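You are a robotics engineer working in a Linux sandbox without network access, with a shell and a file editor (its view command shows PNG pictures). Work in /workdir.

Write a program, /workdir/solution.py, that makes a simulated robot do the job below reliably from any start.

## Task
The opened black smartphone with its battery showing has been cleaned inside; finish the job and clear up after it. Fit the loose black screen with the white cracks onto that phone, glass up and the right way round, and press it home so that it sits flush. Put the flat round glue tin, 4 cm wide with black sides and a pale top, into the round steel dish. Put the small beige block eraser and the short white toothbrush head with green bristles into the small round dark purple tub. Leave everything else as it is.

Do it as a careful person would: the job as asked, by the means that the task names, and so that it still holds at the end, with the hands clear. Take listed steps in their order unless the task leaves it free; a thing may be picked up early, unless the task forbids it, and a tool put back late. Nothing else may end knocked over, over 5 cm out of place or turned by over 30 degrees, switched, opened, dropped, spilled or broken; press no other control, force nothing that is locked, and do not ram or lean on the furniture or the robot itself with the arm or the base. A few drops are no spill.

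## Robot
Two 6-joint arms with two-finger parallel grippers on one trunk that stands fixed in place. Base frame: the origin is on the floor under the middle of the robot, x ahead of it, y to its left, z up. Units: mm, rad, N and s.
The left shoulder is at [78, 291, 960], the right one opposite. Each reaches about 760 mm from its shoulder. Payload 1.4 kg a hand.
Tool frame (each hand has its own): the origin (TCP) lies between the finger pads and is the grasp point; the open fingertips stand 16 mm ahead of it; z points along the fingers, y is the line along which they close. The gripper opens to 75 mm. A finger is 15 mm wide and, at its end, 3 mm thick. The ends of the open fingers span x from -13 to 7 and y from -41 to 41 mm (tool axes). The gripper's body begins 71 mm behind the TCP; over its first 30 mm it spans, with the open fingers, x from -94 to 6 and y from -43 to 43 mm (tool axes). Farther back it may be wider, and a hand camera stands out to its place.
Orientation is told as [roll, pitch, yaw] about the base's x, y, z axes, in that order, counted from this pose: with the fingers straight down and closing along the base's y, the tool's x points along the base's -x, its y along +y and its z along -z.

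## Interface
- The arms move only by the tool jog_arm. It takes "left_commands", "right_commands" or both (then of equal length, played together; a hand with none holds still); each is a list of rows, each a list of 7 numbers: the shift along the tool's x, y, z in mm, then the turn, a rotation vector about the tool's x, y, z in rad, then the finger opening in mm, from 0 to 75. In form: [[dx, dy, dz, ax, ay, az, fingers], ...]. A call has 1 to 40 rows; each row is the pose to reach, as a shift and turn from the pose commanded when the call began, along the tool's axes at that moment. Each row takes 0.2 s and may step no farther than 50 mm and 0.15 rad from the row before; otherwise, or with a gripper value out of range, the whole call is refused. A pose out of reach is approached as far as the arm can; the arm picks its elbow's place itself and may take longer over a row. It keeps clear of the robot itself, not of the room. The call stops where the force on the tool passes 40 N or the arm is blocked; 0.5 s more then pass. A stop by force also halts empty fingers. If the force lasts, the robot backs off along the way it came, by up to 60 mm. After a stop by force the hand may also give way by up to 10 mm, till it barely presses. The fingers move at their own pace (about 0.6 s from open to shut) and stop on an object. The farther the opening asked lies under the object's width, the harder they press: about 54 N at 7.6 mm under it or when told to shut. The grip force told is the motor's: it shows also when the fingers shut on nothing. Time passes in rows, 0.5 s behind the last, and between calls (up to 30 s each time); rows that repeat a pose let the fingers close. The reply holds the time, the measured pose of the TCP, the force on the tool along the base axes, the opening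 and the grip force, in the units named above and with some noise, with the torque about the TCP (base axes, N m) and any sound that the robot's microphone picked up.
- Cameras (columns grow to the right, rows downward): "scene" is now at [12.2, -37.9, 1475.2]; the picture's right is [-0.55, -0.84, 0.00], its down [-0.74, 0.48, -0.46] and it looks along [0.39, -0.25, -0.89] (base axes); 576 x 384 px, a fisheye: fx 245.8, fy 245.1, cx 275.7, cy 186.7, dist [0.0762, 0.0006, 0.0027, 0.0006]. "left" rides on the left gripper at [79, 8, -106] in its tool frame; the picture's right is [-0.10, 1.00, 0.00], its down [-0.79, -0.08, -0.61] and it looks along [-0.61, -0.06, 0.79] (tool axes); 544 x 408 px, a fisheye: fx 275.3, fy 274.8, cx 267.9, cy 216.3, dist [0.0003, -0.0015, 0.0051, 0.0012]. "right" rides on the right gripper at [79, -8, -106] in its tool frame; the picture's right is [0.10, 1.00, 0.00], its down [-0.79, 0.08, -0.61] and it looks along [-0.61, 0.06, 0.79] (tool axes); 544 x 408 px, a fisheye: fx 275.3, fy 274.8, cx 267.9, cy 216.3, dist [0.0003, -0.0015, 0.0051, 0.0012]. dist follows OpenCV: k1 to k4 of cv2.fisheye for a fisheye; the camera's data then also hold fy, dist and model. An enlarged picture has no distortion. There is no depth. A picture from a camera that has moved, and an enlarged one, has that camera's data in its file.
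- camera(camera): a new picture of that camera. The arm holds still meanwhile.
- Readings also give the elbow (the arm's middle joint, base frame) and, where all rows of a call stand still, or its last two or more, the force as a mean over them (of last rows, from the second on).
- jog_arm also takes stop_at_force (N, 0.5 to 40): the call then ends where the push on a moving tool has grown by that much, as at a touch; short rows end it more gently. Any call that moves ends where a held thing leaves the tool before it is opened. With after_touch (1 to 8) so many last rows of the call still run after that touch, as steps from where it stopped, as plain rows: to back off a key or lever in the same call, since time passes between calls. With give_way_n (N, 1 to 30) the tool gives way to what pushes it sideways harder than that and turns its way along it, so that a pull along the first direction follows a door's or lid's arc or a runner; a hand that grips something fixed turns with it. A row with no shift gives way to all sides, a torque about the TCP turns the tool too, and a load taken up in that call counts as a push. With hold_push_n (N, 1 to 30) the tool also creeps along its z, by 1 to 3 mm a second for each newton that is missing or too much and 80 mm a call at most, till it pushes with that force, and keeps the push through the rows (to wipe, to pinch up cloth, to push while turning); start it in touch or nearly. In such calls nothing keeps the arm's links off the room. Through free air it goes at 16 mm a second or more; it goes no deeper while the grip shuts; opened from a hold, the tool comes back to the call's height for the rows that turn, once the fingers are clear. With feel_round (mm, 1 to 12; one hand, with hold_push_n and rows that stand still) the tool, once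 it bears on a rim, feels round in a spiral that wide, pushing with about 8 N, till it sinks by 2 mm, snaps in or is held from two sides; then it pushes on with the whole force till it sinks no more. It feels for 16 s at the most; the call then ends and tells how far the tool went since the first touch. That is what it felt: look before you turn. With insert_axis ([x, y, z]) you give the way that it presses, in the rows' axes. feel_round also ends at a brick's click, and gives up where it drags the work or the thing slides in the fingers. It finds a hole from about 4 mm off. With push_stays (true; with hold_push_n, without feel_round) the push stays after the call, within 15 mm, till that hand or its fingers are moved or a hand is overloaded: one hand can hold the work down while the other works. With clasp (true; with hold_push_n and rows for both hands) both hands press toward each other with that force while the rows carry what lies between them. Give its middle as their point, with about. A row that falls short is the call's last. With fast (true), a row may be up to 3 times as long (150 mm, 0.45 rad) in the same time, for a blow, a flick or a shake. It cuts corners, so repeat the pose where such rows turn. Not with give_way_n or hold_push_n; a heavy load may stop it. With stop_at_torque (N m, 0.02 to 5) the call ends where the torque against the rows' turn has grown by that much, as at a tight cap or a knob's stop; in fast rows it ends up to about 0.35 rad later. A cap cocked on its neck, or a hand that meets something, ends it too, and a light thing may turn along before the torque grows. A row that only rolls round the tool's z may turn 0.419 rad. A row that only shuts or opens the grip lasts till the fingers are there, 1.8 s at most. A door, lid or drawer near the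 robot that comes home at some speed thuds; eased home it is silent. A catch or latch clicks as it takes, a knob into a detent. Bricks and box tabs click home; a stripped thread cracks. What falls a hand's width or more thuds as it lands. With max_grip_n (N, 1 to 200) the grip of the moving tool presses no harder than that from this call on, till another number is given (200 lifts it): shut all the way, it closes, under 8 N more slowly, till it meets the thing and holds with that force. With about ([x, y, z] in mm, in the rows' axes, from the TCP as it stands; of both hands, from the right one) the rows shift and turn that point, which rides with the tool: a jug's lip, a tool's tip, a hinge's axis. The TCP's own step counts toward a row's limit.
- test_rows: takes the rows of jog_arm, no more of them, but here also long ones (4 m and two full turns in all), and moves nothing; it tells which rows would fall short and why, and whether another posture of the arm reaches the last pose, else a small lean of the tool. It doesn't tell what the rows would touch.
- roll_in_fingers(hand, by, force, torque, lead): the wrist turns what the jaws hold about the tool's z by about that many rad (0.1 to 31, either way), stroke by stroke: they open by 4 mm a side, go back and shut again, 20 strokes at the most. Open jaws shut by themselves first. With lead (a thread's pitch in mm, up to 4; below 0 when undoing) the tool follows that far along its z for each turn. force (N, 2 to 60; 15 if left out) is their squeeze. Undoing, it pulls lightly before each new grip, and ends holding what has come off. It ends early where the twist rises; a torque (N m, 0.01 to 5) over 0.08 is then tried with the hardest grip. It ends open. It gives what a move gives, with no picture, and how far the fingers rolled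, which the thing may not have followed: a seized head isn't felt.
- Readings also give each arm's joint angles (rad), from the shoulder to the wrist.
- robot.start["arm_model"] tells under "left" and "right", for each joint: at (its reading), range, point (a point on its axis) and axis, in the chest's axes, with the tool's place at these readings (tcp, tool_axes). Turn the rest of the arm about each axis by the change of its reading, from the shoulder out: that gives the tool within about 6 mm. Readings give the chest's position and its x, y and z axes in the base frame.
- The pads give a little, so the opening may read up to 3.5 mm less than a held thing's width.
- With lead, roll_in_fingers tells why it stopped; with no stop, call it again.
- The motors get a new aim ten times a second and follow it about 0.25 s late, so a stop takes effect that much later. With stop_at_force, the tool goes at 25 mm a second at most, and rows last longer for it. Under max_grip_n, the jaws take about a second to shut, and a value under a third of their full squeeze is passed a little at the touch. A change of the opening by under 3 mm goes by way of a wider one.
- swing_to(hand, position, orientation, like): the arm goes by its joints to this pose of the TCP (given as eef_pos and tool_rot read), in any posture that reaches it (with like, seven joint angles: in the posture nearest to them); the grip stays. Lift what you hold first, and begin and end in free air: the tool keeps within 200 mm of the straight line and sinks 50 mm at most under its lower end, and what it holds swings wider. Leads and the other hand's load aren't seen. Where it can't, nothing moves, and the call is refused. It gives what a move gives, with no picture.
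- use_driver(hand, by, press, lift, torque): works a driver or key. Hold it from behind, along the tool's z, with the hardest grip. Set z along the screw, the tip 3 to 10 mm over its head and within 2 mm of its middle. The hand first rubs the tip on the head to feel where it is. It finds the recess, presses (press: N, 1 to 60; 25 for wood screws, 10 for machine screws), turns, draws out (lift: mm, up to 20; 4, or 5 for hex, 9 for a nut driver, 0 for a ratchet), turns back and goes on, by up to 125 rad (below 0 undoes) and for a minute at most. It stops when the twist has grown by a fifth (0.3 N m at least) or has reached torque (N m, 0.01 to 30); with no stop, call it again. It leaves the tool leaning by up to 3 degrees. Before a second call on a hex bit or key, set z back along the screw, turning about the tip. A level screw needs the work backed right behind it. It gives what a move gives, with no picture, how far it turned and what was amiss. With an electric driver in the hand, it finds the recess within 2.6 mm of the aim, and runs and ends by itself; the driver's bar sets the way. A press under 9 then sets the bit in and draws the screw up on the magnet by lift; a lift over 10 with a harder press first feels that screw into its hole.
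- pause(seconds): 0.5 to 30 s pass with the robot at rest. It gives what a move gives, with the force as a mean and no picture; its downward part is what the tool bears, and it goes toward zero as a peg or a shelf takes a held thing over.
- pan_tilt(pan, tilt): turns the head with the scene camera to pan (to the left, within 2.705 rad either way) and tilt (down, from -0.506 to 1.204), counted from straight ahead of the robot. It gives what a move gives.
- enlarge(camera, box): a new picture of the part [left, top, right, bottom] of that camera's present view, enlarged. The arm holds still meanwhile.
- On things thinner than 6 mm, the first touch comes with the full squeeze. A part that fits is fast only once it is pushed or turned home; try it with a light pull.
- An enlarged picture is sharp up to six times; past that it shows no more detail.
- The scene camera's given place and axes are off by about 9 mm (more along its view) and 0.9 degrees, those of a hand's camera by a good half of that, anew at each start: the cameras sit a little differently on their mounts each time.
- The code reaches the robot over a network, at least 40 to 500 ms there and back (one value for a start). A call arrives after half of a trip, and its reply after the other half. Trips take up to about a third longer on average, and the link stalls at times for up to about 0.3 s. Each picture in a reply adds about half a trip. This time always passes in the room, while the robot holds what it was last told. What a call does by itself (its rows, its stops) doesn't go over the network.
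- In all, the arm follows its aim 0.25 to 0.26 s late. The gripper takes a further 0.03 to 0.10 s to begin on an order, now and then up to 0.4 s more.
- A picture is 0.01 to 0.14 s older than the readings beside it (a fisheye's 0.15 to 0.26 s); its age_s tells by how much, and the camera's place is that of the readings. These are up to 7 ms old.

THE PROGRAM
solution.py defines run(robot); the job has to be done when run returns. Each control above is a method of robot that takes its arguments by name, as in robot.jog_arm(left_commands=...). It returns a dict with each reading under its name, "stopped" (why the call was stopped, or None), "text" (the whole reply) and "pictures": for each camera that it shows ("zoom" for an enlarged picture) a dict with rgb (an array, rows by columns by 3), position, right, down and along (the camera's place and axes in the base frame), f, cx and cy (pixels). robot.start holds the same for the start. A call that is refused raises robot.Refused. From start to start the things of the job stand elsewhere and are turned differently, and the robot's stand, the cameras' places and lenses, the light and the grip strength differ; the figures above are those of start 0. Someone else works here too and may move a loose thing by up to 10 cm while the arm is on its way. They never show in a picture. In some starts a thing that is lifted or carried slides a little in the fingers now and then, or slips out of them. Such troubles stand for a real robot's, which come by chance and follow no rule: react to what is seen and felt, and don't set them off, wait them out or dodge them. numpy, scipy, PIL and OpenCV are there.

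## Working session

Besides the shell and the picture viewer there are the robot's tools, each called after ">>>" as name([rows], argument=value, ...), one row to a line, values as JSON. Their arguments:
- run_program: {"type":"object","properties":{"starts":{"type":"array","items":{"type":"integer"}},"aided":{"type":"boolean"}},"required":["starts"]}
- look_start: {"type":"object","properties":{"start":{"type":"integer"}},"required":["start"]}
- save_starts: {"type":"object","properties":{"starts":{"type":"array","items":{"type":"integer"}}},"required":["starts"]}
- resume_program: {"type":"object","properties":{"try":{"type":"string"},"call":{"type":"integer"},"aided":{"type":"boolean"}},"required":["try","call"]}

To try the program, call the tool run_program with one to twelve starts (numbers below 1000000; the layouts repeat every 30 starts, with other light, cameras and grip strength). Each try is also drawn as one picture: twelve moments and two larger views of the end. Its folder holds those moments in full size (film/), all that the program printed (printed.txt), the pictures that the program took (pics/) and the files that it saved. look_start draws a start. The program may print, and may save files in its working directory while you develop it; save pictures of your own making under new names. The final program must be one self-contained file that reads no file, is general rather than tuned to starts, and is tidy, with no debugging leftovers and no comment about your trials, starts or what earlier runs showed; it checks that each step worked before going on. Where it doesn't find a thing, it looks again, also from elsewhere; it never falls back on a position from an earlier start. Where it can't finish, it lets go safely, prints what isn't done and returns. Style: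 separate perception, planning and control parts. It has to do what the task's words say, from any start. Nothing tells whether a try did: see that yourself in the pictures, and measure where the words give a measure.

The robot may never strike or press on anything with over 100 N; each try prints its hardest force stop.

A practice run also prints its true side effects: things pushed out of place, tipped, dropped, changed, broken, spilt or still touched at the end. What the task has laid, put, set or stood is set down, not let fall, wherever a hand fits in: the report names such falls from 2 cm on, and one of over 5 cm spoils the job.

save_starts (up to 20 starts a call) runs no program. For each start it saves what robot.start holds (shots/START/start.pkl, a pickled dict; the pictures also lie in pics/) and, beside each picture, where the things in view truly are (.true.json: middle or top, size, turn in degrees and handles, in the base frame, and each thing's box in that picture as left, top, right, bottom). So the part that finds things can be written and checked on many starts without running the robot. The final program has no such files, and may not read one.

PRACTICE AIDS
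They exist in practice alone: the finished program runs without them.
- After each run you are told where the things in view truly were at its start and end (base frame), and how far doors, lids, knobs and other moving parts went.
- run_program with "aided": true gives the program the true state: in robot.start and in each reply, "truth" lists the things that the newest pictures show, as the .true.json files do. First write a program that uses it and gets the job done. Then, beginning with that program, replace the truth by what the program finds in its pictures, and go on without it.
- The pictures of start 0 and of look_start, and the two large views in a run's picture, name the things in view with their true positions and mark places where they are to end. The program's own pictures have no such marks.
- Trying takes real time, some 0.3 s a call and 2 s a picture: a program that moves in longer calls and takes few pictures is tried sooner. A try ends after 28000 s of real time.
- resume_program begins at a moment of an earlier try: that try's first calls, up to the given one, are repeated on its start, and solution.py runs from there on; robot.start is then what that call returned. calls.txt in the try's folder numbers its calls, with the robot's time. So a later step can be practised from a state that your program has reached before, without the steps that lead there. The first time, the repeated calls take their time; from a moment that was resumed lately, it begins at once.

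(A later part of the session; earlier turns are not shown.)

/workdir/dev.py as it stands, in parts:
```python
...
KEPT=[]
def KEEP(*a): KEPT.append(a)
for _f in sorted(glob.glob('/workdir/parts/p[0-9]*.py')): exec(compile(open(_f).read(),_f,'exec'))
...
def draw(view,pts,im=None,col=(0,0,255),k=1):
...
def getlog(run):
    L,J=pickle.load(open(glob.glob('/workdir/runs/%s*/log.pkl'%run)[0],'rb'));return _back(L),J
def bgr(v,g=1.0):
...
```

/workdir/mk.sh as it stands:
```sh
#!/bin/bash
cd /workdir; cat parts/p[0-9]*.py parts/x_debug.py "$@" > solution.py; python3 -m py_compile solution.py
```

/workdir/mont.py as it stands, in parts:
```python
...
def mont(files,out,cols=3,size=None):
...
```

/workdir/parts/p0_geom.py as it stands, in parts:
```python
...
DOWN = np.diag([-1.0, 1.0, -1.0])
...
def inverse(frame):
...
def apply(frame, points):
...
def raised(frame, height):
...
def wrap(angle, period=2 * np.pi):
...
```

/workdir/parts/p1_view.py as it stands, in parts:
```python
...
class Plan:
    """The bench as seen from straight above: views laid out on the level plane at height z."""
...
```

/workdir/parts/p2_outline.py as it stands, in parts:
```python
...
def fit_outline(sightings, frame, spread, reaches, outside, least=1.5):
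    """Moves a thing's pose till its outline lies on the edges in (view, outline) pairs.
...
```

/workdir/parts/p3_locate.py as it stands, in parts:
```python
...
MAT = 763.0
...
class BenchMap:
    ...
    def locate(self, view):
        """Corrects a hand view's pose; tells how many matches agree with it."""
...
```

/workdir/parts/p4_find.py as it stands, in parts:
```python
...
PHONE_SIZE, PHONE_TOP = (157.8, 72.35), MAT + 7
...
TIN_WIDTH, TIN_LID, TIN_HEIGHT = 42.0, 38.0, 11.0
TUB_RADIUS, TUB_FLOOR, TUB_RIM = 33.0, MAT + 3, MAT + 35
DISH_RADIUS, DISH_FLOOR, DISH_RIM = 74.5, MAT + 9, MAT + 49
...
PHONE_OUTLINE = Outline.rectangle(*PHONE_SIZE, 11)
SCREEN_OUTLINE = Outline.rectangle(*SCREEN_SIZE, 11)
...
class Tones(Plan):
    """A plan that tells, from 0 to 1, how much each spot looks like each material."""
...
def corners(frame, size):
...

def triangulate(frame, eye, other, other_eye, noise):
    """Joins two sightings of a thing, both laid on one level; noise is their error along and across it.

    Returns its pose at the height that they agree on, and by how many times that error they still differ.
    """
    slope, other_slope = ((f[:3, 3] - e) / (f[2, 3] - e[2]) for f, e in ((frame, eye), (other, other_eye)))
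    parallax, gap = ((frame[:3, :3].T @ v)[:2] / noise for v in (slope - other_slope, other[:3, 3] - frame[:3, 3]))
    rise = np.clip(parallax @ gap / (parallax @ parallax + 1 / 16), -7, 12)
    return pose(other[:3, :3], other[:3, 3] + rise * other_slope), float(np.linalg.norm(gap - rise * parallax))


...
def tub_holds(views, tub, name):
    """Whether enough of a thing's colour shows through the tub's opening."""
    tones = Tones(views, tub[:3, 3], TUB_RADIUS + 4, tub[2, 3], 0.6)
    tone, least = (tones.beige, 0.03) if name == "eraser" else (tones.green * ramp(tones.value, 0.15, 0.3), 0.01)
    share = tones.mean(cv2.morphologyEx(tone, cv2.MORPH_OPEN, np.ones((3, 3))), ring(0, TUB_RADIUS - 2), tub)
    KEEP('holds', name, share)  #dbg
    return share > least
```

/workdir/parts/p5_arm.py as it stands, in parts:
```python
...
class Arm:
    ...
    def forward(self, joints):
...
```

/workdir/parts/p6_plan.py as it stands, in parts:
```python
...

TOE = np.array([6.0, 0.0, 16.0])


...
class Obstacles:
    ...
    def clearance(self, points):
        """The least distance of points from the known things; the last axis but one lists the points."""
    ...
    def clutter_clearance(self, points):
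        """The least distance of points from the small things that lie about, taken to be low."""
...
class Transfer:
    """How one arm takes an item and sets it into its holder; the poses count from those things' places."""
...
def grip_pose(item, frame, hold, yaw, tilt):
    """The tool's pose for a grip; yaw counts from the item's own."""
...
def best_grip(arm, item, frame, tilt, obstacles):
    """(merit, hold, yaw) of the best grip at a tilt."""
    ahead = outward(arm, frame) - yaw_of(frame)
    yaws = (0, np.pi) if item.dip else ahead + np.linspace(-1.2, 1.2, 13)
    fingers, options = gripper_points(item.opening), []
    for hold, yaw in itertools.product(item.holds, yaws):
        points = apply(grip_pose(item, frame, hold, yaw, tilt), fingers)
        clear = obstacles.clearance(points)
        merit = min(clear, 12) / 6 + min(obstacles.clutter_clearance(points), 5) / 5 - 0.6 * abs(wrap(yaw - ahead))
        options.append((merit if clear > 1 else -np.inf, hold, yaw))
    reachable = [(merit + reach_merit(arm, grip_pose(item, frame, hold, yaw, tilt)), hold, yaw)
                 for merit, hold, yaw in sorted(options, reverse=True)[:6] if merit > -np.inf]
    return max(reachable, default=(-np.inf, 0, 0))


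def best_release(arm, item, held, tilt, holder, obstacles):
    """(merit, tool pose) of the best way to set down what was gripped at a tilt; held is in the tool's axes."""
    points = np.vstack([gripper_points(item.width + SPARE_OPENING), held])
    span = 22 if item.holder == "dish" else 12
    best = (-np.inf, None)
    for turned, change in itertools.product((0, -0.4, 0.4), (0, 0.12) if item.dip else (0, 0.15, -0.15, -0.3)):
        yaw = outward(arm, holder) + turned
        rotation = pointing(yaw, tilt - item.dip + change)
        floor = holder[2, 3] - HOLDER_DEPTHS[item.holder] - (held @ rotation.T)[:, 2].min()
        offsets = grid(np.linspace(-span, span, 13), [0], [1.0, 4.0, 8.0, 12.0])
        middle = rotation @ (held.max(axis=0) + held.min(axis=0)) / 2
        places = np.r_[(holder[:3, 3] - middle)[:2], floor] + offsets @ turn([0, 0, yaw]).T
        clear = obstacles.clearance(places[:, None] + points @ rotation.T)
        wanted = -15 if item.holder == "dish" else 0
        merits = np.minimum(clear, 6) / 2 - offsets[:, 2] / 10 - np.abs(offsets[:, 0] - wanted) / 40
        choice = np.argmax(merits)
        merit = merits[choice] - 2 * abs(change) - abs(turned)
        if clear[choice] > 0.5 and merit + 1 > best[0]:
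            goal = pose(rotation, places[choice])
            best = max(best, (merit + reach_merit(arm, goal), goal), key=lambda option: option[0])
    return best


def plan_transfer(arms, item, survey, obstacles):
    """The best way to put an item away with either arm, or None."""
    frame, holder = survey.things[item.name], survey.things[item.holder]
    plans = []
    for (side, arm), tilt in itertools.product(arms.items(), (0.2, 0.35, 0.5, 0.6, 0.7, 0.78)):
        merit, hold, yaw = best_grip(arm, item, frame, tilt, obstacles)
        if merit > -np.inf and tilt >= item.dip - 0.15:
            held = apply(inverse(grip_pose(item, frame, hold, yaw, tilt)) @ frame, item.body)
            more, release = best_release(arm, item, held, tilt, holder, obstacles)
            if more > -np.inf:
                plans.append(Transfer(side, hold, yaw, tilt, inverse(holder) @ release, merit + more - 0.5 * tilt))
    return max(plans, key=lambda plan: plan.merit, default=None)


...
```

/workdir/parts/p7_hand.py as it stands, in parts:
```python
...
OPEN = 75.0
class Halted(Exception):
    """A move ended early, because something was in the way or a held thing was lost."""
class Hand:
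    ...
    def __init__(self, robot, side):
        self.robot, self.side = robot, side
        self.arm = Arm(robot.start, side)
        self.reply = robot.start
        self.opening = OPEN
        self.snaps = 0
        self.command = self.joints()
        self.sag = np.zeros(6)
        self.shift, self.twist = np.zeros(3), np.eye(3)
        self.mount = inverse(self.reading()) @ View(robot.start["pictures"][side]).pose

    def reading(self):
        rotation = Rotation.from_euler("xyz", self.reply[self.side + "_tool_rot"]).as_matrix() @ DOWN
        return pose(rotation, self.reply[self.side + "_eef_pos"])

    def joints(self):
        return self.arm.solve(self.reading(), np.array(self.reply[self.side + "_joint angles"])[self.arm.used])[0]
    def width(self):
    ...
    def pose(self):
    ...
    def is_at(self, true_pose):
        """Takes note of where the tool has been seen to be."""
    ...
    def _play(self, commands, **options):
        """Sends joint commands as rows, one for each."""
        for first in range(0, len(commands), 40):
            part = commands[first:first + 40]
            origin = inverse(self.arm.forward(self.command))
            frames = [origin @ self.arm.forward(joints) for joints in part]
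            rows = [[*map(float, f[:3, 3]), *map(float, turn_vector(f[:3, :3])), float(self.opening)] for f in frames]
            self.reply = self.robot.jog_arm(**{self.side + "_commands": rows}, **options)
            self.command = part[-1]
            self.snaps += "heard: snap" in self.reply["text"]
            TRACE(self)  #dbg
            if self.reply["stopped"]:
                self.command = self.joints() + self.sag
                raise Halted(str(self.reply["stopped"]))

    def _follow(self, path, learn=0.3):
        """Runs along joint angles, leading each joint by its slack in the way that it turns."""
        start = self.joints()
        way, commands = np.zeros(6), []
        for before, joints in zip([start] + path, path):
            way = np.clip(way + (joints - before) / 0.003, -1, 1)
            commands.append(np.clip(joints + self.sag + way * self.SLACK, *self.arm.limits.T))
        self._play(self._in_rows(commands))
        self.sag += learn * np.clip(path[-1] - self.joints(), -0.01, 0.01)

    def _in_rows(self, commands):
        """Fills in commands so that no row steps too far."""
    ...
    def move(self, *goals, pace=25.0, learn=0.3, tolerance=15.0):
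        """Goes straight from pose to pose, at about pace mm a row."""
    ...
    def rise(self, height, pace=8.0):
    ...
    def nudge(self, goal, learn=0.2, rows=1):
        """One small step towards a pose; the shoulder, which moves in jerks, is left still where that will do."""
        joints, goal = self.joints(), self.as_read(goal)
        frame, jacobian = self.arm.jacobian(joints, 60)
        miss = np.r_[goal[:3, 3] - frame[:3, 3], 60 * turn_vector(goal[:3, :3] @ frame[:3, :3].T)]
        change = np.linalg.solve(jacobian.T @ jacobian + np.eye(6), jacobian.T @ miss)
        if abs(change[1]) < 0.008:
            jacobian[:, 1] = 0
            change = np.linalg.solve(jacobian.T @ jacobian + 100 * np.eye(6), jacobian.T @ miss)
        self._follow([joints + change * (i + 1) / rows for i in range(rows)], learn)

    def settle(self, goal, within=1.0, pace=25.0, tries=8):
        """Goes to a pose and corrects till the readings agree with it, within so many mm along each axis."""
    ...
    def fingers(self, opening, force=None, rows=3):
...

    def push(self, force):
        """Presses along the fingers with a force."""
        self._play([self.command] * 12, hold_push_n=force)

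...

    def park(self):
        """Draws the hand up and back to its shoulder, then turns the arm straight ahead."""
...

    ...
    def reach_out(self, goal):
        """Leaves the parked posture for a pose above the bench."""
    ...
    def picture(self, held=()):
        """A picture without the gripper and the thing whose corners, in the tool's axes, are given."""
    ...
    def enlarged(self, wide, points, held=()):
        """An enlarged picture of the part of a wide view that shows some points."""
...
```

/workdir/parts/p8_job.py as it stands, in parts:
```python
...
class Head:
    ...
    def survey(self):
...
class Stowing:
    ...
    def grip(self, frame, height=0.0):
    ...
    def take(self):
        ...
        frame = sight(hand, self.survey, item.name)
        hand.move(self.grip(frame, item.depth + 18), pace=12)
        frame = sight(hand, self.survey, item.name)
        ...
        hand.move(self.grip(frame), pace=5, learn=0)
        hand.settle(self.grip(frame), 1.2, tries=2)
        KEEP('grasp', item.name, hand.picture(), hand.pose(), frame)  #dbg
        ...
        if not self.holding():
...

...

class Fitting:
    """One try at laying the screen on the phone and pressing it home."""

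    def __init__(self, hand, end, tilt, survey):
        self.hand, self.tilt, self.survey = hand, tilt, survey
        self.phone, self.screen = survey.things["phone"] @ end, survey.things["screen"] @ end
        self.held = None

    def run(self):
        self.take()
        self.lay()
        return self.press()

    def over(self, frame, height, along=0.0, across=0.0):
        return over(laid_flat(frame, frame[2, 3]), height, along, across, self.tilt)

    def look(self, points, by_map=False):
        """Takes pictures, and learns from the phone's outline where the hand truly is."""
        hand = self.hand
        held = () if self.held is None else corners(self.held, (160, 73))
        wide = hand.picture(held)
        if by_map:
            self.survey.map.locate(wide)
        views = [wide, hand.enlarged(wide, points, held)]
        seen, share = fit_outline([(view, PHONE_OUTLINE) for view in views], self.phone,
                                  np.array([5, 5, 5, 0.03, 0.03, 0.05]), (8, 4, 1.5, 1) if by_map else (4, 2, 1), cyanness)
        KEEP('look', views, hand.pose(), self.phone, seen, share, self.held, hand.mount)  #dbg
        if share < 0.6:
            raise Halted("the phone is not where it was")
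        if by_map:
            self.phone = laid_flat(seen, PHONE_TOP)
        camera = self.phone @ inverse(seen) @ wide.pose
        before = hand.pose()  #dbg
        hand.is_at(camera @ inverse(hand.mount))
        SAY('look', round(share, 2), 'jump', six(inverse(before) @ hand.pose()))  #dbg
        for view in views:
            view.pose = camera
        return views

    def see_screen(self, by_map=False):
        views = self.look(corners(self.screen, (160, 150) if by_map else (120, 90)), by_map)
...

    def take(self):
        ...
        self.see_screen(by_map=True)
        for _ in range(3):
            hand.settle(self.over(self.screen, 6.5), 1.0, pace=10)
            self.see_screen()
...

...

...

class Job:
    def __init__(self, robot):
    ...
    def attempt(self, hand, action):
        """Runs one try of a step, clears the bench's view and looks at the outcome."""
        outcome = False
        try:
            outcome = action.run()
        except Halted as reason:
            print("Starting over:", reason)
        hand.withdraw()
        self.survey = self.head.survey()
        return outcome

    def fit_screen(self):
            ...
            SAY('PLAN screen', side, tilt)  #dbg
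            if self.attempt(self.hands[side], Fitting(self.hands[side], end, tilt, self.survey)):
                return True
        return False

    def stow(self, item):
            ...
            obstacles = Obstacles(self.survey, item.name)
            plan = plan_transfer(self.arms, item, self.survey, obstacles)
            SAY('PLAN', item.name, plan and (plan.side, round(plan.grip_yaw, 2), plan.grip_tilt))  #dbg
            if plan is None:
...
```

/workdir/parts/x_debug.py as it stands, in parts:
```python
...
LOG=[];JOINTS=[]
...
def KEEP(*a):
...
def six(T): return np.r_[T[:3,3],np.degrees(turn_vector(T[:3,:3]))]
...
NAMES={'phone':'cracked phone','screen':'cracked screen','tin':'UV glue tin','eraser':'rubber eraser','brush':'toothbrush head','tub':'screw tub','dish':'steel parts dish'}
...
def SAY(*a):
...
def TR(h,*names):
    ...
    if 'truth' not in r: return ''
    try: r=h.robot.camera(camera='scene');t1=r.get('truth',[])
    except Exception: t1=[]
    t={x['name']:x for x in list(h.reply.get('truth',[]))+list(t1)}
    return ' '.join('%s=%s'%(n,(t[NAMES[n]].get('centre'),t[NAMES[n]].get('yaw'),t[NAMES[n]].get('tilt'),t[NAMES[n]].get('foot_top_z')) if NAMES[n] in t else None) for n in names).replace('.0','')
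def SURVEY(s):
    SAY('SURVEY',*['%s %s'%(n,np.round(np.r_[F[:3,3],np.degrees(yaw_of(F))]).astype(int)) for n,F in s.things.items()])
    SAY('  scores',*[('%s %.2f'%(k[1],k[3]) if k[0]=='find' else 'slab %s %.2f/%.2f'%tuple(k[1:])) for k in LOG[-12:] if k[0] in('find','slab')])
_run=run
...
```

```bash
cd /workdir
python3 - <<'E'
s=open('parts/p7_hand.py').read()
a=s.index('    def push(');b=s.index('    def park(')
s=s[:a]+s[b:]
s=s.replace('''                self.command = self.joints() + self.sag
                raise''','''                self.command, self.aim_known = self.joints() + self.sag, False
                raise''')
s=s.replace("        self.command = self.joints()\n        self.sag","        self.command, self.aim_known = self.joints(), True\n        self.sag")
s=s.replace('''    def _follow(self, path, learn=0.3):
        """Runs along joint angles, leading each joint by its slack in the way that it turns."""''','''    def _follow(self, path, learn=0.3, rest=3):
        """Runs along joint angles, leading each joint by its slack in the way that it turns, and lets them come to rest."""''')
s=s.replace("self._play(self._in_rows(commands))","self._play(self._in_rows(commands) + commands[-1:] * rest)")
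s=s.replace("for i in range(rows)], learn)","for i in range(rows)], learn, rest=2)")
s=s.replace('''        self.shift, self.twist = np.zeros(3), np.eye(3)

    def withdraw''','''        self.shift, self.twist = np.zeros(3), np.eye(3)
        if not self.aim_known:
            goal = self.arm.forward(self.PARKED)
            self.reply = self.robot.swing_to(hand=self.side, position=goal[:3, 3].tolist(),
                                             orientation=Rotation.from_matrix(goal[:3, :3] @ DOWN).as_euler("xyz").tolist())
            self.command, self.aim_known, self.sag = self.PARKED, True, np.zeros(6)

    def withdraw''')
open('parts/p7_hand.py','w').write(s)

s=open('parts/p4_find.py').read()
s=s.replace("33.0, MAT + 3, MAT + 35","33.0, MAT + 5, MAT + 34")
s=s.replace('''def triangulate(frame, eye, other, other_eye, noise):''','''def triangulate(frame, eye, other, other_eye, noise):''')
open('parts/p4_find.py','w').write(s)

s=open('parts/p6_plan.py').read()
s=s.replace('''        points = apply(grip_pose(item, frame, hold, yaw, tilt), fingers)
        clear = obstacles.clearance(points)
        merit = min(clear, 12) / 6 + min(obstacles.clutter_clearance(points), 5) / 5 - 0.6 * abs(wrap(yaw - ahead))
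''','''        goal = grip_pose(item, frame, hold, yaw, tilt)
        points = apply(goal, fingers)
        clear = obstacles.clearance(points)
        sight_lines = np.linspace(apply(raised(goal, LOOK_HEIGHT), CAMERA), apply(frame, item.body[::3]), 14)[:-2]
        merit = (min(clear, 12) / 6 + min(obstacles.clutter_clearance(points), 5) / 5 - 0.6 * abs(wrap(yaw - ahead))
                 + min(obstacles.clearance(sight_lines.reshape(-1, 3)), 10) / 4)
''')
s=s.replace("TOE = np.array([6.0, 0.0, 16.0])\n","TOE, CAMERA = np.array([6.0, 0.0, 16.0]), np.array([79.0, 0.0, -106.0])\nLOOK_HEIGHT = 26.0\n")
s=s.replace("(0, 0.12) if item.dip else (0, 0.15, -0.15, -0.3))","(0, 0.12) if item.dip else (0, 0.15, -0.15, 0.3, -0.3))")
s=s.replace('''def plan_transfer(arms, item, survey, obstacles):
    """The best way to put an item away with either arm, or None."""''','''def plan_transfer(arms, item, survey, obstacles, failed):
    """The best way to put an item away with either arm, or None; ways like those that failed count less."""''')
s=s.replace('''            if more > -np.inf:
                plans.append(Transfer(side, hold, yaw, tilt, inverse(holder) @ release, merit + more - 0.5 * tilt))''','''            if more > -np.inf:
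                merit += more - tilt - sum(plan.side == side and abs(plan.grip_tilt - tilt) < 0.05 for plan in failed)
                plans.append(Transfer(side, hold, yaw, tilt, inverse(holder) @ release, merit))''')
open('parts/p6_plan.py','w').write(s)

s=open('parts/p8_job.py').read()
s=s.replace("hand.move(self.grip(frame, item.depth + 18), pace=12)","hand.move(self.grip(frame, LOOK_HEIGHT), pace=12)")
s=s.replace("hand.settle(self.grip(frame), 1.2, tries=2)","hand.settle(self.grip(frame), 1.2, tries=4)")
s=s.replace('''        for _ in range(3):
            if self.survey.holds''','''        tried = []
        for _ in range(3):
            if self.survey.holds''').replace("self.survey, obstacles)\n            SAY","self.survey, obstacles, tried)\n            tried.append(plan)\n            SAY")
a=s.index('class Fitting');b=s.index('class Job')
s=s[:a]+'''class Fitting:
    """One try at laying the screen on the phone and pressing it home."""

    def __init__(self, hand, end, tilt, survey):
        self.hand, self.tilt, self.survey = hand, tilt, survey
        self.phone, self.screen = survey.things["phone"] @ end, survey.things["screen"] @ end
        self.held = None

    def run(self):
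        self.take()
        self.lay()
        self.press()

    def over(self, frame, height, along=0.0, across=0.0):
        return over(frame, height, along, across, self.tilt)

    def holding(self):
        return 66 < self.hand.width() < 70.6

    def see(self, frame, outline, spread, reaches, by_map=False, held=()):
        """Looks at the phone or the screen; tells its pose and the share of its outline that was found."""
        hand = self.hand
        wide = hand.picture(held)
        if by_map and self.survey.map.locate(wide) >= 12:
            hand.is_at(wide.pose @ inverse(hand.mount))
        wide.pose = hand.pose() @ hand.mount
        views = [wide, hand.enlarged(wide, corners(frame, PHONE_SIZE), held)]
        seen, share = fit_outline([(view, outline) for view in views], frame, np.array(spread), reaches, cyanness)
        KEEP('see', views, hand.pose(), frame, seen, share, self.held, hand.mount)  #dbg
        SAY('see', round(share, 2), six(inverse(frame) @ seen), 'at', six(seen))  #dbg
        return seen, share

    def see_screen(self, by_map=False):
        self.screen, share = self.see(self.screen, SCREEN_OUTLINE, [5, 5, 4, 0.015, 0.012, 0.05], (6, 3, 1.5, 1), by_map)
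        if share < 0.45:
            raise Halted("the screen is not where it was")

    def see_phone(self):
        self.phone, share = self.see(self.phone, PHONE_OUTLINE, [5, 5, 5, 0.03, 0.03, 0.05], (8, 4, 1.5, 1), True,
                                     corners(self.held, (160, 73)))
        if share < 0.6:
            raise Halted("the phone is not where it was")

    def see_held(self):
        """Finds how the screen sits in the fingers."""
        if not self.holding():
            raise Halted("the screen has slipped out")
        seen, _ = self.see(self.hand.pose() @ self.held, SCREEN_OUTLINE, [5, 2, 2, 0.03, 0.06, 0.03], (5, 3, 2, 1))
        self.held = inverse(self.hand.pose()) @ seen
        SAY('held', six(pose(DOWN) @ self.held), TR(self.hand, 'phone', 'screen'))  #dbg

    def take(self):
        hand = self.hand
        hand.opening = 64.0
        hand.reach_out(self.over(self.screen, 60, 20))
        self.see_screen(by_map=True)
        for _ in range(3):
            hand.settle(self.over(self.screen, 6.5), 1.0, pace=10)
            self.see_screen()
            miss = np.abs(hand.miss(self.over(self.screen, 6.5)))
            if miss[1] < 1.2 and miss[3:].max() < 0.012:
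                break
        for height in (2.7, 0.7, -0.3):
            hand.nudge(self.over(self.screen, height), 0, 2)
        SAY('on glass', hand.miss(self.over(self.screen, 0))[:3])  #dbg
        hand.fingers(OPEN)
        self.see_screen()
        for height in (-3.3, -5.3, -6.3):
            hand.nudge(self.over(self.screen, height), 0, 2)
        SAY('on mat', hand.miss(self.over(self.screen, 0))[:3], TR(hand, 'phone', 'screen'))  #dbg
        hand.fingers(55, force=20, rows=6)
        SAY('width', hand.width(), TR(hand, 'phone', 'screen'))  #dbg
        if not self.holding():
            hand.fingers(OPEN)
            raise Halted("the fingers missed the screen")
        self.held = inverse(hand.pose()) @ self.screen
        self.held[1:3, 3] = 0, 12
        hand.rise(20, pace=4)

    def lay(self):
        hand = self.hand
        self.see_held()
        self.see_phone()
        above = lambda height: self.phone @ pose(None, (0, 0, height)) @ inverse(self.held)
        for height in (12, 6):
            hand.settle(above(height), 0.7, pace=10)
            KEEP('above', hand.picture(), hand.pose(), self.held, self.phone)  #dbg
        for height in (3, 1):
            hand.nudge(above(height), 0, 2)
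        SAY('down', six(inverse(self.phone) @ hand.pose() @ self.held), TR(hand, 'phone', 'screen'))  #dbg
        hand.fingers(OPEN, rows=4)
        self.held = None
        hand.rise(12, pace=4)
        KEEP('laid', (w := hand.picture()), hand.enlarged(w, corners(self.phone, PHONE_SIZE)), hand.pose(), self.phone)  #dbg
        SAY('laid', TR(hand, 'phone', 'screen'))  #dbg

    def press(self):
        """Presses the middle of the glass; the soft arm turns each mm of aim beyond it into about a newton."""
        hand = self.hand
        hand.fingers(30.0)
        for depth in (7, 14):
            hand.move(self.over(self.phone, -depth), pace=3, learn=0)
            SAY('pressed', hand.snaps, hand.miss(self.over(self.phone, 2))[:3], hand.reply[hand.side + '_ft_force'], TR(hand, 'phone', 'screen'))  #dbg
            if hand.snaps:
                break


'''+s[b:]
s=s.replace('''        outcome = False
        try:
            outcome = action.run()''','''        try:
            action.run()''').replace("        return outcome\n","")
s=s.replace('''            if self.attempt(self.hands[side], Fitting(self.hands[side], end, tilt, self.survey)):
                return True''','''            self.attempt(self.hands[side], Fitting(self.hands[side], end, tilt, self.survey))
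            if self.hands[side].snaps:
                return True''')
s=s.replace('''print("Starting over:", reason)''','''print("Starting over:", reason)
            SAY('HALTED', reason)  #dbg''')
open('parts/p8_job.py','w').write(s)
s=open('parts/x_debug.py').read()
s=s.replace("for k in LOG[-12:] if k[0] in('find','slab')])","for k in LOG[max(i for i,k in enumerate(LOG) if k[0]=='tiles'):] if k[0] in('find','slab')])")
s=s.replace("    try: r=h.robot.camera(camera='scene');t1=r.get('truth',[])\n    except Exception: t1=[]\n","    t1=[]\n    if not all(any(x['name']==NAMES[n] for x in r['truth']) for n in names): t1=h.robot.camera(camera='scene').get('truth',[])\n")
open('parts/x_debug.py','w').write(s)
E
sed -i "s/    KEEP('holds', name, share)  #dbg/    SAY('holds', name, round(share, 3))  #dbg/" parts/p4_find.py; sed -i 's/^def KEEP(\*a): KEPT.append(a)/def KEEP(*a): KEPT.append(a)\ndef SAY(*a): print(*a)/' dev.py; ./mk.sh && echo ok
```

```text
ok
```

>>> run_program(starts=[1,5,8], aided=true)

```text
start 1: the program ran to its end; ended at 347 s after 185 calls; force stops 0; side effects: none; picture: runs/022_start1/film.png
truly, at the start (base frame, mm): cracked phone middle [459.0, -44.0, 766.0], turned -93.0 degrees; UV glue tin middle [465.0, 95.0, 768.0], turned -90.0 degrees; screw dish top [658.0, 35.0, 784.0], turned -90.0 degrees; rubber eraser middle [581.0, -55.0, 773.0], turned -90.0 degrees; screw tub middle [396.0, 93.0, 780.0], turned -3.0 degrees; toothbrush head middle [523.0, 94.0, 769.0], turned -43.0 degrees; steel spatula middle [408.0, -204.0, 765.0], turned 54.0 degrees; cracked screen middle [383.0, -40.0, 765.0], turned -92.0 degrees; black tweezers arm middle [446.0, -199.0, 767.0], turned to 3.0 degrees (shut 3.0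, open 0.0); black tweezers middle [453.0, -195.0, 764.0], turned 29.0 degrees; glue crumb middle [397.0, -269.0, 764.0], turned -90.0 degrees; phone battery middle [458.0, -54.0, 766.0], turned -93.0 degrees; glue syringe plunger middle [467.0, -208.0, 766.0], slid to 0.0 (shut 0.0, open 19.0); tape wad middle [391.0, 292.0, 761.0], turned -90.0 degrees; glue syringe middle [499.0, -189.0, 766.0], turned -150.0 degrees; flux syringe plunger middle [437.0, -290.0, 766.0], slid to 0.0 (shut 0.0, open 19.0)
truly, at the end (base frame, mm): cracked phone middle [460.0, -44.0, 766.0], turned -94.0 degrees; UV glue tin middle [465.0, 95.0, 768.0], turned -90.0 degrees; screw dish top [658.0, 35.0, 784.0], turned -90.0 degrees; rubber eraser middle [397.0, 96.0, 773.0], turned -65.0 degrees; screw tub middle [396.0, 93.0, 780.0], turned -3.0 degrees; toothbrush head middle [393.0, 97.0, 783.0], turned -53.0 degrees; laminator lid middle [486.0, 452.0, 861.0], turned to -0.0 degrees (shut 0.0, open 100.0); data plug middle [391.0, -331.0, 768.0], turned 165.0 degrees; glue crumb middle [397.0, -269.0, 764.0], turned -90.0 degrees; abrasive pad middle [408.0, -363.0, 767.0], turned -91.0 degrees; flux syringe plunger middle [437.0, -290.0, 766.0], slid to 0.0 (shut 0.0, open 19.0); tape wad middle [391.0, 292.0, 761.0], turned -90.0 degrees; contact strip middle [388.0, 279.0, 760.0], turned -90.0 degrees; contact strip middle [394.0, 277.0, 760.0], turned -90.0 degrees; steel spatula middle [408.0, -204.0, 765.0], turned 54.0 degrees; steel tweezers arm middle [463.0, -308.0, 767.0], turned to 3.0 degrees (shut 3.0, open 0.0)
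truly, parts that move: black tweezers arm turns from 3 (shut) to 0 (open) degrees: 3 at the start, 3 to 3 on the way, 3 at the end; glue syringe plunger slides from 0 (shut) to 19 (open) mm: 0 at the start, 0 to 0 on the way, 0 at the end; flux syringe plunger slides from 0 (shut) to 19 (open) mm: 0 at the start, 0 to 0 on the way, 0 at the end; laminator power switch turns from -12 (shut) to 12 (open) degrees: -12 at the start, -12 to -12 on the way, -12 at the end; laminator lid turns from 0 (shut) to 100 (open) degrees: -0 at the start, -0 to -0 on the way, -0 at the end; laminator start button slides from 0 (shut) to 2 (open) mm: -0 at the start, -0 to -0 on the way, -0 at the end; steel tweezers arm turns from 3 (shut) to 0 (open) degrees: 3 at the start, 3 to 3 on the way, 3 at the end
Starting over: stopped in row 10 (right hand): the held thing left the tool; the commanded pose is now the measured one
Starting over: the tin is not where it was
Starting over: the tin is not where it was
Starting over: the tin is not where it was
Not done: the tin is not in the dish

start 5: the program ran to its end; ended at 306 s after 163 calls; force stops 0; side effects: none; picture: runs/022_start5/film.png
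truly, at the start (base frame, mm): cracked phone middle [459.0, 6.0, 766.0], turned -93.0 degrees; UV glue tin middle [465.0, 145.0, 768.0], turned -90.0 degrees; screw dish top [658.0, 85.0, 784.0], turned -90.0 degrees; rubber eraser middle [581.0, -5.0, 773.0], turned -90.0 degrees; screw tub middle [390.0, 135.0, 779.0], turned 178.0 degrees; toothbrush head middle [523.0, 144.0, 769.0], turned -43.0 degrees; cracked screen middle [383.0, 10.0, 765.0], turned -92.0 degrees; steel spatula middle [408.0, -154.0, 765.0], turned 54.0 degrees; black tweezers arm middle [446.0, -149.0, 767.0], turned to 3.0 degrees (shut 3.0, open 0.0); glue crumb middle [397.0, -219.0, 764.0], turned -90.0 degrees; black tweezers middle [453.0, -145.0, 764.0], turned 29.0 degrees; phone battery middle [458.0, -4.0, 766.0], turned -93.0 degrees; tape wad middle [391.0, 342.0, 761.0], turned -90.0 degrees; glue syringe plunger middle [467.0, -158.0, 766.0], slid to 0.0 (shut 0.0, open 19.0); backlight panel middle [476.0, 275.0, 761.0], turned -177.0 degrees; flux syringe plunger middle [437.0, -240.0, 766.0], slid to 0.0 (shut 0.0, open 19.0)
truly, at the end (base frame, mm): cracked phone middle [460.0, 6.0, 766.0], turned -93.0 degrees; UV glue tin middle [650.0, 90.0, 790.0], turned -157.0 degrees; screw dish top [658.0, 85.0, 784.0], turned -90.0 degrees; rubber eraser middle [396.0, 135.0, 771.0], turned -84.0 degrees; screw tub middle [393.0, 134.0, 779.0], turned -178.0 degrees; toothbrush head middle [394.0, 146.0, 782.0], turned -26.0 degrees; data plug middle [391.0, -281.0, 768.0], turned 165.0 degrees; abrasive pad middle [408.0, -313.0, 767.0], turned -91.0 degrees; laminator lid middle [486.0, 502.0, 861.0], turned to -0.0 degrees (shut 0.0, open 100.0); glue crumb middle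 [397.0, -219.0, 764.0], turned -90.0 degrees; contact strip middle [388.0, 329.0, 760.0], turned -90.0 degrees; contact strip middle [394.0, 327.0, 760.0], turned -90.0 degrees; tape wad middle [391.0, 342.0, 761.0], turned -90.0 degrees; flux syringe plunger middle [437.0, -240.0, 766.0], slid to 0.0 (shut 0.0, open 19.0); steel tweezers arm middle [463.0, -258.0, 767.0], turned to 3.0 degrees (shut 3.0, open 0.0); steel tweezers middle [469.0, -256.0, 764.0], turned 16.0 degrees
truly, parts that move: black tweezers arm turns from 3 (shut) to 0 (open) degrees: 3 at the start, 3 to 3 on the way, 3 at the end; glue syringe plunger slides from 0 (shut) to 19 (open) mm: 0 at the start, 0 to 0 on the way, 0 at the end; flux syringe plunger slides from 0 (shut) to 19 (open) mm: 0 at the start, 0 to 0 on the way, 0 at the end; laminator power switch turns from -12 (shut) to 12 (open) degrees: -12 at the start, -12 to -12 on the way, -12 at the end; laminator lid turns from 0 (shut) to 100 (open) degrees: -0 at the start, -0 to -0 on the way, -0 at the end; laminator start button slides from 0 (shut) to 2 (open) mm: -0 at the start, -0 to -0 on the way, -0 at the end; steel tweezers arm turns from 3 (shut) to 0 (open) degrees: 3 at the start, 3 to 3 on the way, 3 at the end
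Starting over: the screen is not where it was
Starting over: stopped in row 5 (left hand): the held thing left the tool; the commanded pose is now the measured one
The job is done.

start 8: the program ran to its end; ended at 291 s after 154 calls; force stops 0; side effects: none; picture: runs/022_start8/film.png
truly, at the start (base frame, mm): cracked phone middle [409.0, -44.0, 766.0], turned -93.0 degrees; UV glue tin middle [400.0, 86.0, 768.0], turned 99.0 degrees; screw dish top [608.0, 35.0, 784.0], turned -90.0 degrees; rubber eraser middle [531.0, -55.0, 773.0], turned -90.0 degrees; screw tub middle [327.0, 90.0, 781.0], turned 0.0 degrees; toothbrush head middle [473.0, 94.0, 769.0], turned -43.0 degrees; steel spatula middle [358.0, -204.0, 765.0], turned 54.0 degrees; tape wad middle [341.0, 292.0, 761.0], turned -90.0 degrees; cracked screen middle [333.0, -40.0, 765.0], turned -92.0 degrees; backlight panel middle [426.0, 225.0, 761.0], turned -177.0 degrees; black tweezers arm middle [396.0, -199.0, 767.0], turned to 3.0 degrees (shut 3.0, open 0.0); black tweezers middle [403.0, -195.0, 764.0], turned 29.0 degrees; phone battery middle [408.0, -54.0, 766.0], turned -93.0 degrees; glue syringe plunger middle [417.0, -208.0, 766.0], slid to 0.0 (shut 0.0, open 19.0); glue crumb middle [347.0, -269.0, 764.0], turned -90.0 degrees; glue syringe middle [449.0, -189.0, 766.0], turned -150.0 degrees
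truly, at the end (base frame, mm): cracked phone middle [409.0, -44.0, 766.0], turned -93.0 degrees; UV glue tin middle [598.0, 42.0, 790.0], turned 116.0 degrees; screw dish top [608.0, 35.0, 784.0], turned -90.0 degrees; rubber eraser middle [328.0, 89.0, 773.0], turned -72.0 degrees; screw tub middle [327.0, 90.0, 781.0], turned 1.0 degrees; toothbrush head middle [332.0, 85.0, 787.0], turned -40.0 degrees; laminator lid middle [436.0, 452.0, 861.0], turned to -0.0 degrees (shut 0.0, open 100.0); tape wad middle [341.0, 292.0, 761.0], turned -90.0 degrees; contact strip middle [338.0, 279.0, 760.0], turned -90.0 degrees; contact strip middle [344.0, 277.0, 760.0], turned -90.0 degrees; spray pump middle [635.0, 277.0, 924.0], slid to -0.0 (shut 0.0, open 6.0); vacuum laminator middle [435.0, 452.0, 806.0], turned -90.0 degrees; data plug middle [341.0, -331.0, 768.0], turned 165.0 degrees; glue crumb middle [347.0, -269.0, 764.0], turned -90.0 degrees; abrasive pad middle [358.0, -363.0, 767.0], turned -91.0 degrees; flux syringe plunger middle [387.0, -290.0, 766.0], slid to 0.0 (shut 0.0, open 19.0)
truly, parts that move: black tweezers arm turns from 3 (shut) to 0 (open) degrees: 3 at the start, 3 to 3 on the way, 3 at the end; glue syringe plunger slides from 0 (shut) to 19 (open) mm: 0 at the start, 0 to 0 on the way, 0 at the end; flux syringe plunger slides from 0 (shut) to 19 (open) mm: 0 at the start, 0 to 0 on the way, 0 at the end; laminator lid turns from 0 (shut) to 100 (open) degrees: -0 at the start, -0 to -0 on the way, -0 at the end; laminator power switch turns from -12 (shut) to 12 (open) degrees: -12 at the start, -12 to -12 on the way, -12 at the end; laminator start button slides from 0 (shut) to 2 (open) mm: -0 at the start, -0 to -0 on the way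, -0 at the end; spray pump slides from 0 (shut) to 6 (open) mm: -0 at the start, -0 to -0 on the way, -0 at the end; steel tweezers arm turns from 3 (shut) to 0 (open) degrees: 3 at the start, 3 to 3 on the way, 3 at the end
The job is done.
```

```bash
cd /workdir && cut -c1-190 runs/022_start5/say.txt | head -64; echo; grep -n -B3 -A6 "left the tool" runs/022_start1/say.txt | cut -c1-200 | head -40; grep -A3 "PLAN tin" runs/022_start1/say.txt | cut -c1-150
```

```text
calib 0.9124293785310734 [  77.3    5.5 -110.4]
calib 0.9027777777777778 [  85.5   -8.  -112.5]
SURVEY phone [456   3 770  86] screen [366  10 793  88] tin [463 141 774   0] eraser [581 -11 772   0] brush [518 142 766 -44] tub [387 131 797   0] dish [653  80 812   0]
  scores slab phone 0.79/1.00 slab screen 0.54/0.69 tin 0.90 eraser 0.72 brush 0.94 tub 0.61 dish 0.46
PLAN screen left 0.2
see 0.33 [ 0.   5.7  1.1  0.   0.  -0.1] at [371.8   9.4 794.6   0.   -0.  -92.2]
HALTED the screen is not where it was
SURVEY phone [456   3 770  86] screen [380   7 766  88] tin [463 141 774   0] eraser [581 -11 772   0] brush [518 142 766 -44] tub [387 131 797   0] dish [653  80 812   0]
  scores slab phone 0.81/1.00 slab screen 0.81/0.95 tin 0.89 eraser 0.72 brush 0.94 tub 0.61 dish 0.46
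PLAN screen left 0.2
see 0.64 [-1.6  1.1 -0.8 -0.8  0.2  0.1] at [381.5   8.6 765.4  -0.5   0.8 -92. ]
see 0.71 [ 2.  -0.4 -1.  -0.6  0.   0. ] at [381.    6.6 764.4  -1.    1.3 -92. ]
on glass [-0.   1.6 -0.9]
see 0.69 [ 0.2 -0.2 -0.2 -0.1 -0.  -0.2] at [380.8   6.4 764.2  -1.    1.3 -92.2]
on mat [ 1.6 -1.   3.6] phone=([460, 6, 766], -93, 0, [763, 770]) screen=([383, 10, 765], -92, 1, [763, 767])
width 69.3 phone=([460, 6, 766], -93, 0, [763, 770]) screen=([383, 10, 765], -92, 1, [763, 767])
see 0.69 [ 0.8  0.  -1.2  0.1 -0.5 -0.2] at [378.6   8.2 778.1  -1.4   1.6 -92.3]
held [ -4.2   0.  -13.3   0.1  10.9  -0.3] phone=([460, 6, 766], -93, 0, [763, 770]) screen=([381, 12, 779], -92, 2, [776, 782])
see 1.0 [-0.4  2.  -3.1  0.1 -1.3 -0.4] at [457.8   2.9 766.9  -1.   -1.1 -94.2]
down [-0.1 -0.1  2.4 -0.1  0.1  0. ] phone=([460, 6, 766], -93, 0, [763, 770]) screen=([459, 6, 773], -94, 1, [771, 775])
laid phone=([460, 6, 766], -93, 0, [763, 770]) screen=([459, 5, 771], -94, 0, [770, 772])
!! 127.1 None ['heard: snap']
pressed 1 [0.7 2.7 3.1] [-1.7, 1.7, 2.6] phone=([460, 6, 766], -93, 0, [763, 770]) screen=([460, 6, 771], -94, 0, [770, 772])
SURVEY screen [453   2 779  86] tin [463 141 774   0] eraser [581 -11 772   0] brush [518 142 766 -44] tub [387 131 797   0] dish [653  80 812   0]
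  scores slab screen 0.86/1.00 tin 0.89 eraser 0.72 brush 0.94 tub 0.61 dish 0.45
PLAN tin ('left', np.float64(0.82), 0.35)
sight tin n 131 d [ 0.8  0.2 -1.5] mis 0.1 shift [ 0.4 -6.2  1.3]
sight tin n 98 d [-0.1 -0.1  0.3] mis 0.2 shift [-0.3 -6.2  0.9]
at grip [ 0.2  0.1 -0.5] toe [462.7 140.8 766.2] tin=([465, 145, 768], -90, 0, [763, 774])
width 40.7 tin=([465, 145, 769], -90, 0, [763, 774])
carried [642.7  85.4 828.5] tin=([638, 91, 829], -157, 16, [815, 842])
sight dish n 117 d [0.1 0.4 0.5] mis 0.5 shift [-7.3 -6.1  0.8]
sighted [635.   85.1 828.4] dish=([658, 85, 791], -90, 0, [770, 812])
lowered [-9.   0.4 -4.9] [646.9  83.1 793.5] low 781.7014517797811 tin=([651, 89, 795], -156, 15, [782, 808]) dish=([658, 85, 791], -90, 0, [770, 812])
let go tin=([650, 90, 790], -157, 0, [784, 795]) dish=([658, 85, 791], -90, 0, [770, 812])
SURVEY screen [453   2 779  86] tin [666  86 774   0] eraser [581 -11 772   0] brush [518 142 766 -44] tub [387 131 797   0] dish [653  80 812   0]
  scores slab screen 0.86/1.00 tin 0.83 eraser 0.72 brush 0.94 tub 0.60 dish 0.45
holds eraser 0.002
PLAN eraser ('left', np.float64(-0.54), 0.6)
sight eraser n 105 d [-1.4 -0.1  1.8] mis 0.3 shift [-6.2 -7.2 -0.9]
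sight eraser n 103 d [-2.5  0.   3.4] mis 0.1 shift [-6.8 -7.5  0. ]
at grip [-1.7  0.1 -0.8] toe [579.8 -11.1 771.1] eraser=([581, -5, 773], -90, 7, [767, 779])
width 26.9 eraser=([584, -4, 775], -91, 2, [770, 780])
carried [389.6 131.8 809.7] eraser=([396, 136, 815], -88, 10, [808, 822])
sight tub n 57 d [ 0.8  0.4 -3. ] mis 0.6 shift [-4.5 -7.   2.5]
sighted [392.3 132.3 812.2] tub=([390, 135, 779], 178, 0, [763, 795])
lowered [2.4 0.3 1.3] [389.1 131.  777.9] low 771.3435110749888 eraser=([394, 135, 780], -87, 11, [773, 788]) tub=([390, 135, 779], 178, 0, [763, 795])
let go eraser=([393, 136, 771], -87, 0, [767, 776]) tub=([390, 135, 779], 178, 0, [763, 795])
SURVEY screen [453   2 779  86] tin [666  86 774   0] eraser [394 132 772   0] brush [518 142 766 -44] tub [387 131 797   0] dish [653  80 812   0]
  scores slab screen 0.86/1.00 tin 0.83 eraser 0.50 brush 0.94 tub 0.61 dish 0.45
holds eraser 0.147
holds brush 0.0
PLAN brush ('left', 0, 0.5)
sight brush n 94 d [ 1.8 -1.9  0.4] mis 1.1 shift [-4.8 -5.1  1.4]
sight brush n 60 d [ 1.4 -0.3 -1.1] mis 0.4 shift [-4.6 -7.7 -2.2]
at grip [ 0.3  0.6 -0.3] toe [518.2 143.9 762. ] brush=([523, 144, 769], -43, 0, [763, 776])
width 4.4 brush=([523, 144, 770], -46, 13, [762, 779])
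carried [386.3 130.6 828.5] brush=([397, 131, 823], -27, 36, [799, 846])
sight tub n 68 d [ 0.6  1.3 -2.2] mis 0.8 shift [-2.3 -5.1 -2.3]
sighted [388.6 132.9 828.4] tub=([390, 135, 779], 178, 0, [763, 795])
!! 294.3 stopped in row 5 (left hand): the held thing left the tool; the commanded pose is now the measured one ['stopped in row 5 (left hand): the held thing left the tool; the commanded po
HALTED stopped in row 5 (left hand): the held thing left the tool; the commanded pose is now the measured one
SURVEY screen [453   2 779  86] tin [666  86 774   0] eraser [395 127 772   0] brush [396 146 766 -28] tub [390 130 797   0] dish [653  80 812   0]
  scores slab screen 0.86/1.00 tin 0.83 eraser 0.41 brush 0.58 tub 0.57 dish 0.45

9-see 0.71 [ 1.1  1.2 -0.1 -0.1 -0.   0.2] at [407.1 -27.9 762.6   0.3   0.9  88.1]
10-on mat [1.  0.1 2.8] phone=([461, -44, 766], -94, 0, [763, 770]) screen=([383, -40, 765], -92, 1, [763, 767])
11-width 69.2 phone=([461, -44, 766], -94, 0, [763, 770]) screen=([384, -40, 765], -92, 1, [763, 767])
12:!! 65.4 stopped in row 10 (right hand): the held thing left the tool; the commanded pose is now the measured one ['stopped in row 10 (right hand): the held thing left the tool; the commanded pose i
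13:HALTED stopped in row 10 (right hand): the held thing left the tool; the commanded pose is now the measured one
14-SURVEY screen [405 -30 766  87] phone [485 -33 770  86] tin [490 106 774   0] eraser [610 -46 772   0] brush [546 107 766 -44] tub [420 104 797   0] dish [682  45 812   0]
15-  scores slab screen 0.93/0.97 slab phone 0.76/1.00 tin 0.79 eraser 0.74 brush 0.91 tub 0.59 dish 0.42
16-PLAN screen right 0.2
17-see 0.59 [-2.5 -1.7 -1.3  0.6  0.1  0.2] at [406.9 -32.4 764.2   0.4   0.5  87.6]
18-see 0.71 [ 1.  -0.4 -1.2  0.3  0.2 -0.4] at [407.3 -31.5 763.    0.5   0.9  87.2]
19-on glass [-1.1 -0.  -1. ]
PLAN tin ('left', np.float64(-0.22), 0.5)
sight tin n 75 d [ 1.5  0.4 -2.2] mis 0.4 shift [23.8  7.3  2.8]
HALTED the tin is not where it was
SURVEY screen [481 -33 779  86] tin [490 106 774   0] eraser [610 -46 772   0] brush [546 107 766 -44] tub [420 104 797   0] dish [682  45 812   0]
--
PLAN tin ('left', np.float64(-1.62), 0.7)
sight tin n 71 d [-0.  0.  0.] mis 0.0 shift [24.   9.6  3.7]
HALTED the tin is not where it was
SURVEY screen [481 -33 779  86] tin [490 106 774   0] eraser [610 -46 772   0] brush [546 107 766 -44] tub [420 104 797   0] dish [682  45 812   0]
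--
PLAN tin ('left', np.float64(-1.62), 0.6)
sight tin n 73 d [-0.2 -0.1  0.3] mis 0.2 shift [24.7  9.2  3.9]
HALTED the tin is not where it was
SURVEY screen [481 -33 779  86] tin [490 106 774   0] eraser [610 -46 772   0] brush [546 107 766 -44] tub [420 104 797   0] dish [682  45 812   0]
```

```bash
cd /workdir && sed -i "s|glob.glob('/workdir/runs/%s\*/log.pkl'%run)\[0\]|(glob.glob('/workdir/runs/%s/log.pkl'%run)+glob.glob('/workdir/runs/%s*/log.pkl'%run))[0]|" dev.py && cat > a.py <<'E'
from dev import *
ims=[]
L,J=getlog('022_start1')
for i,k in enumerate(L):
    if k[0]=='sight' and k[1]=='tin' and k[5] is None:
        v=k[2];im=bgr(v);im[v.usable==0]//=2
        ims.append(draw(v,[k[4][:3,3]],im)[:300,100:450]);print(L[i-1][3])
        ims.append(cv2.resize(bgr(Plan([v],k[4][:3,3],45,774,0.8)),(300,300)))
L,J=getlog('022_start5')
for k in L:
    if k[0] in('grasp','release') and k[1]=='brush' or k[0]=='sight' and k[1]=='tub': ims.append(cv2.resize(bgr(k[2])[60:240,170:380],(350,300)))
T=[k for k in L if k[0]=='tiles'][0][1]
t=Tones(T,(400,0),(100,120),768,0.7);ims+=[bgr(t)[:300],(255*t.bench[:300]).astype(np.uint8)]
mont(ims,'v/m.png',4)
E
python3 a.py
```

```text
0.13728220760822296
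0.009031333029270172
0.05812783166766167
```

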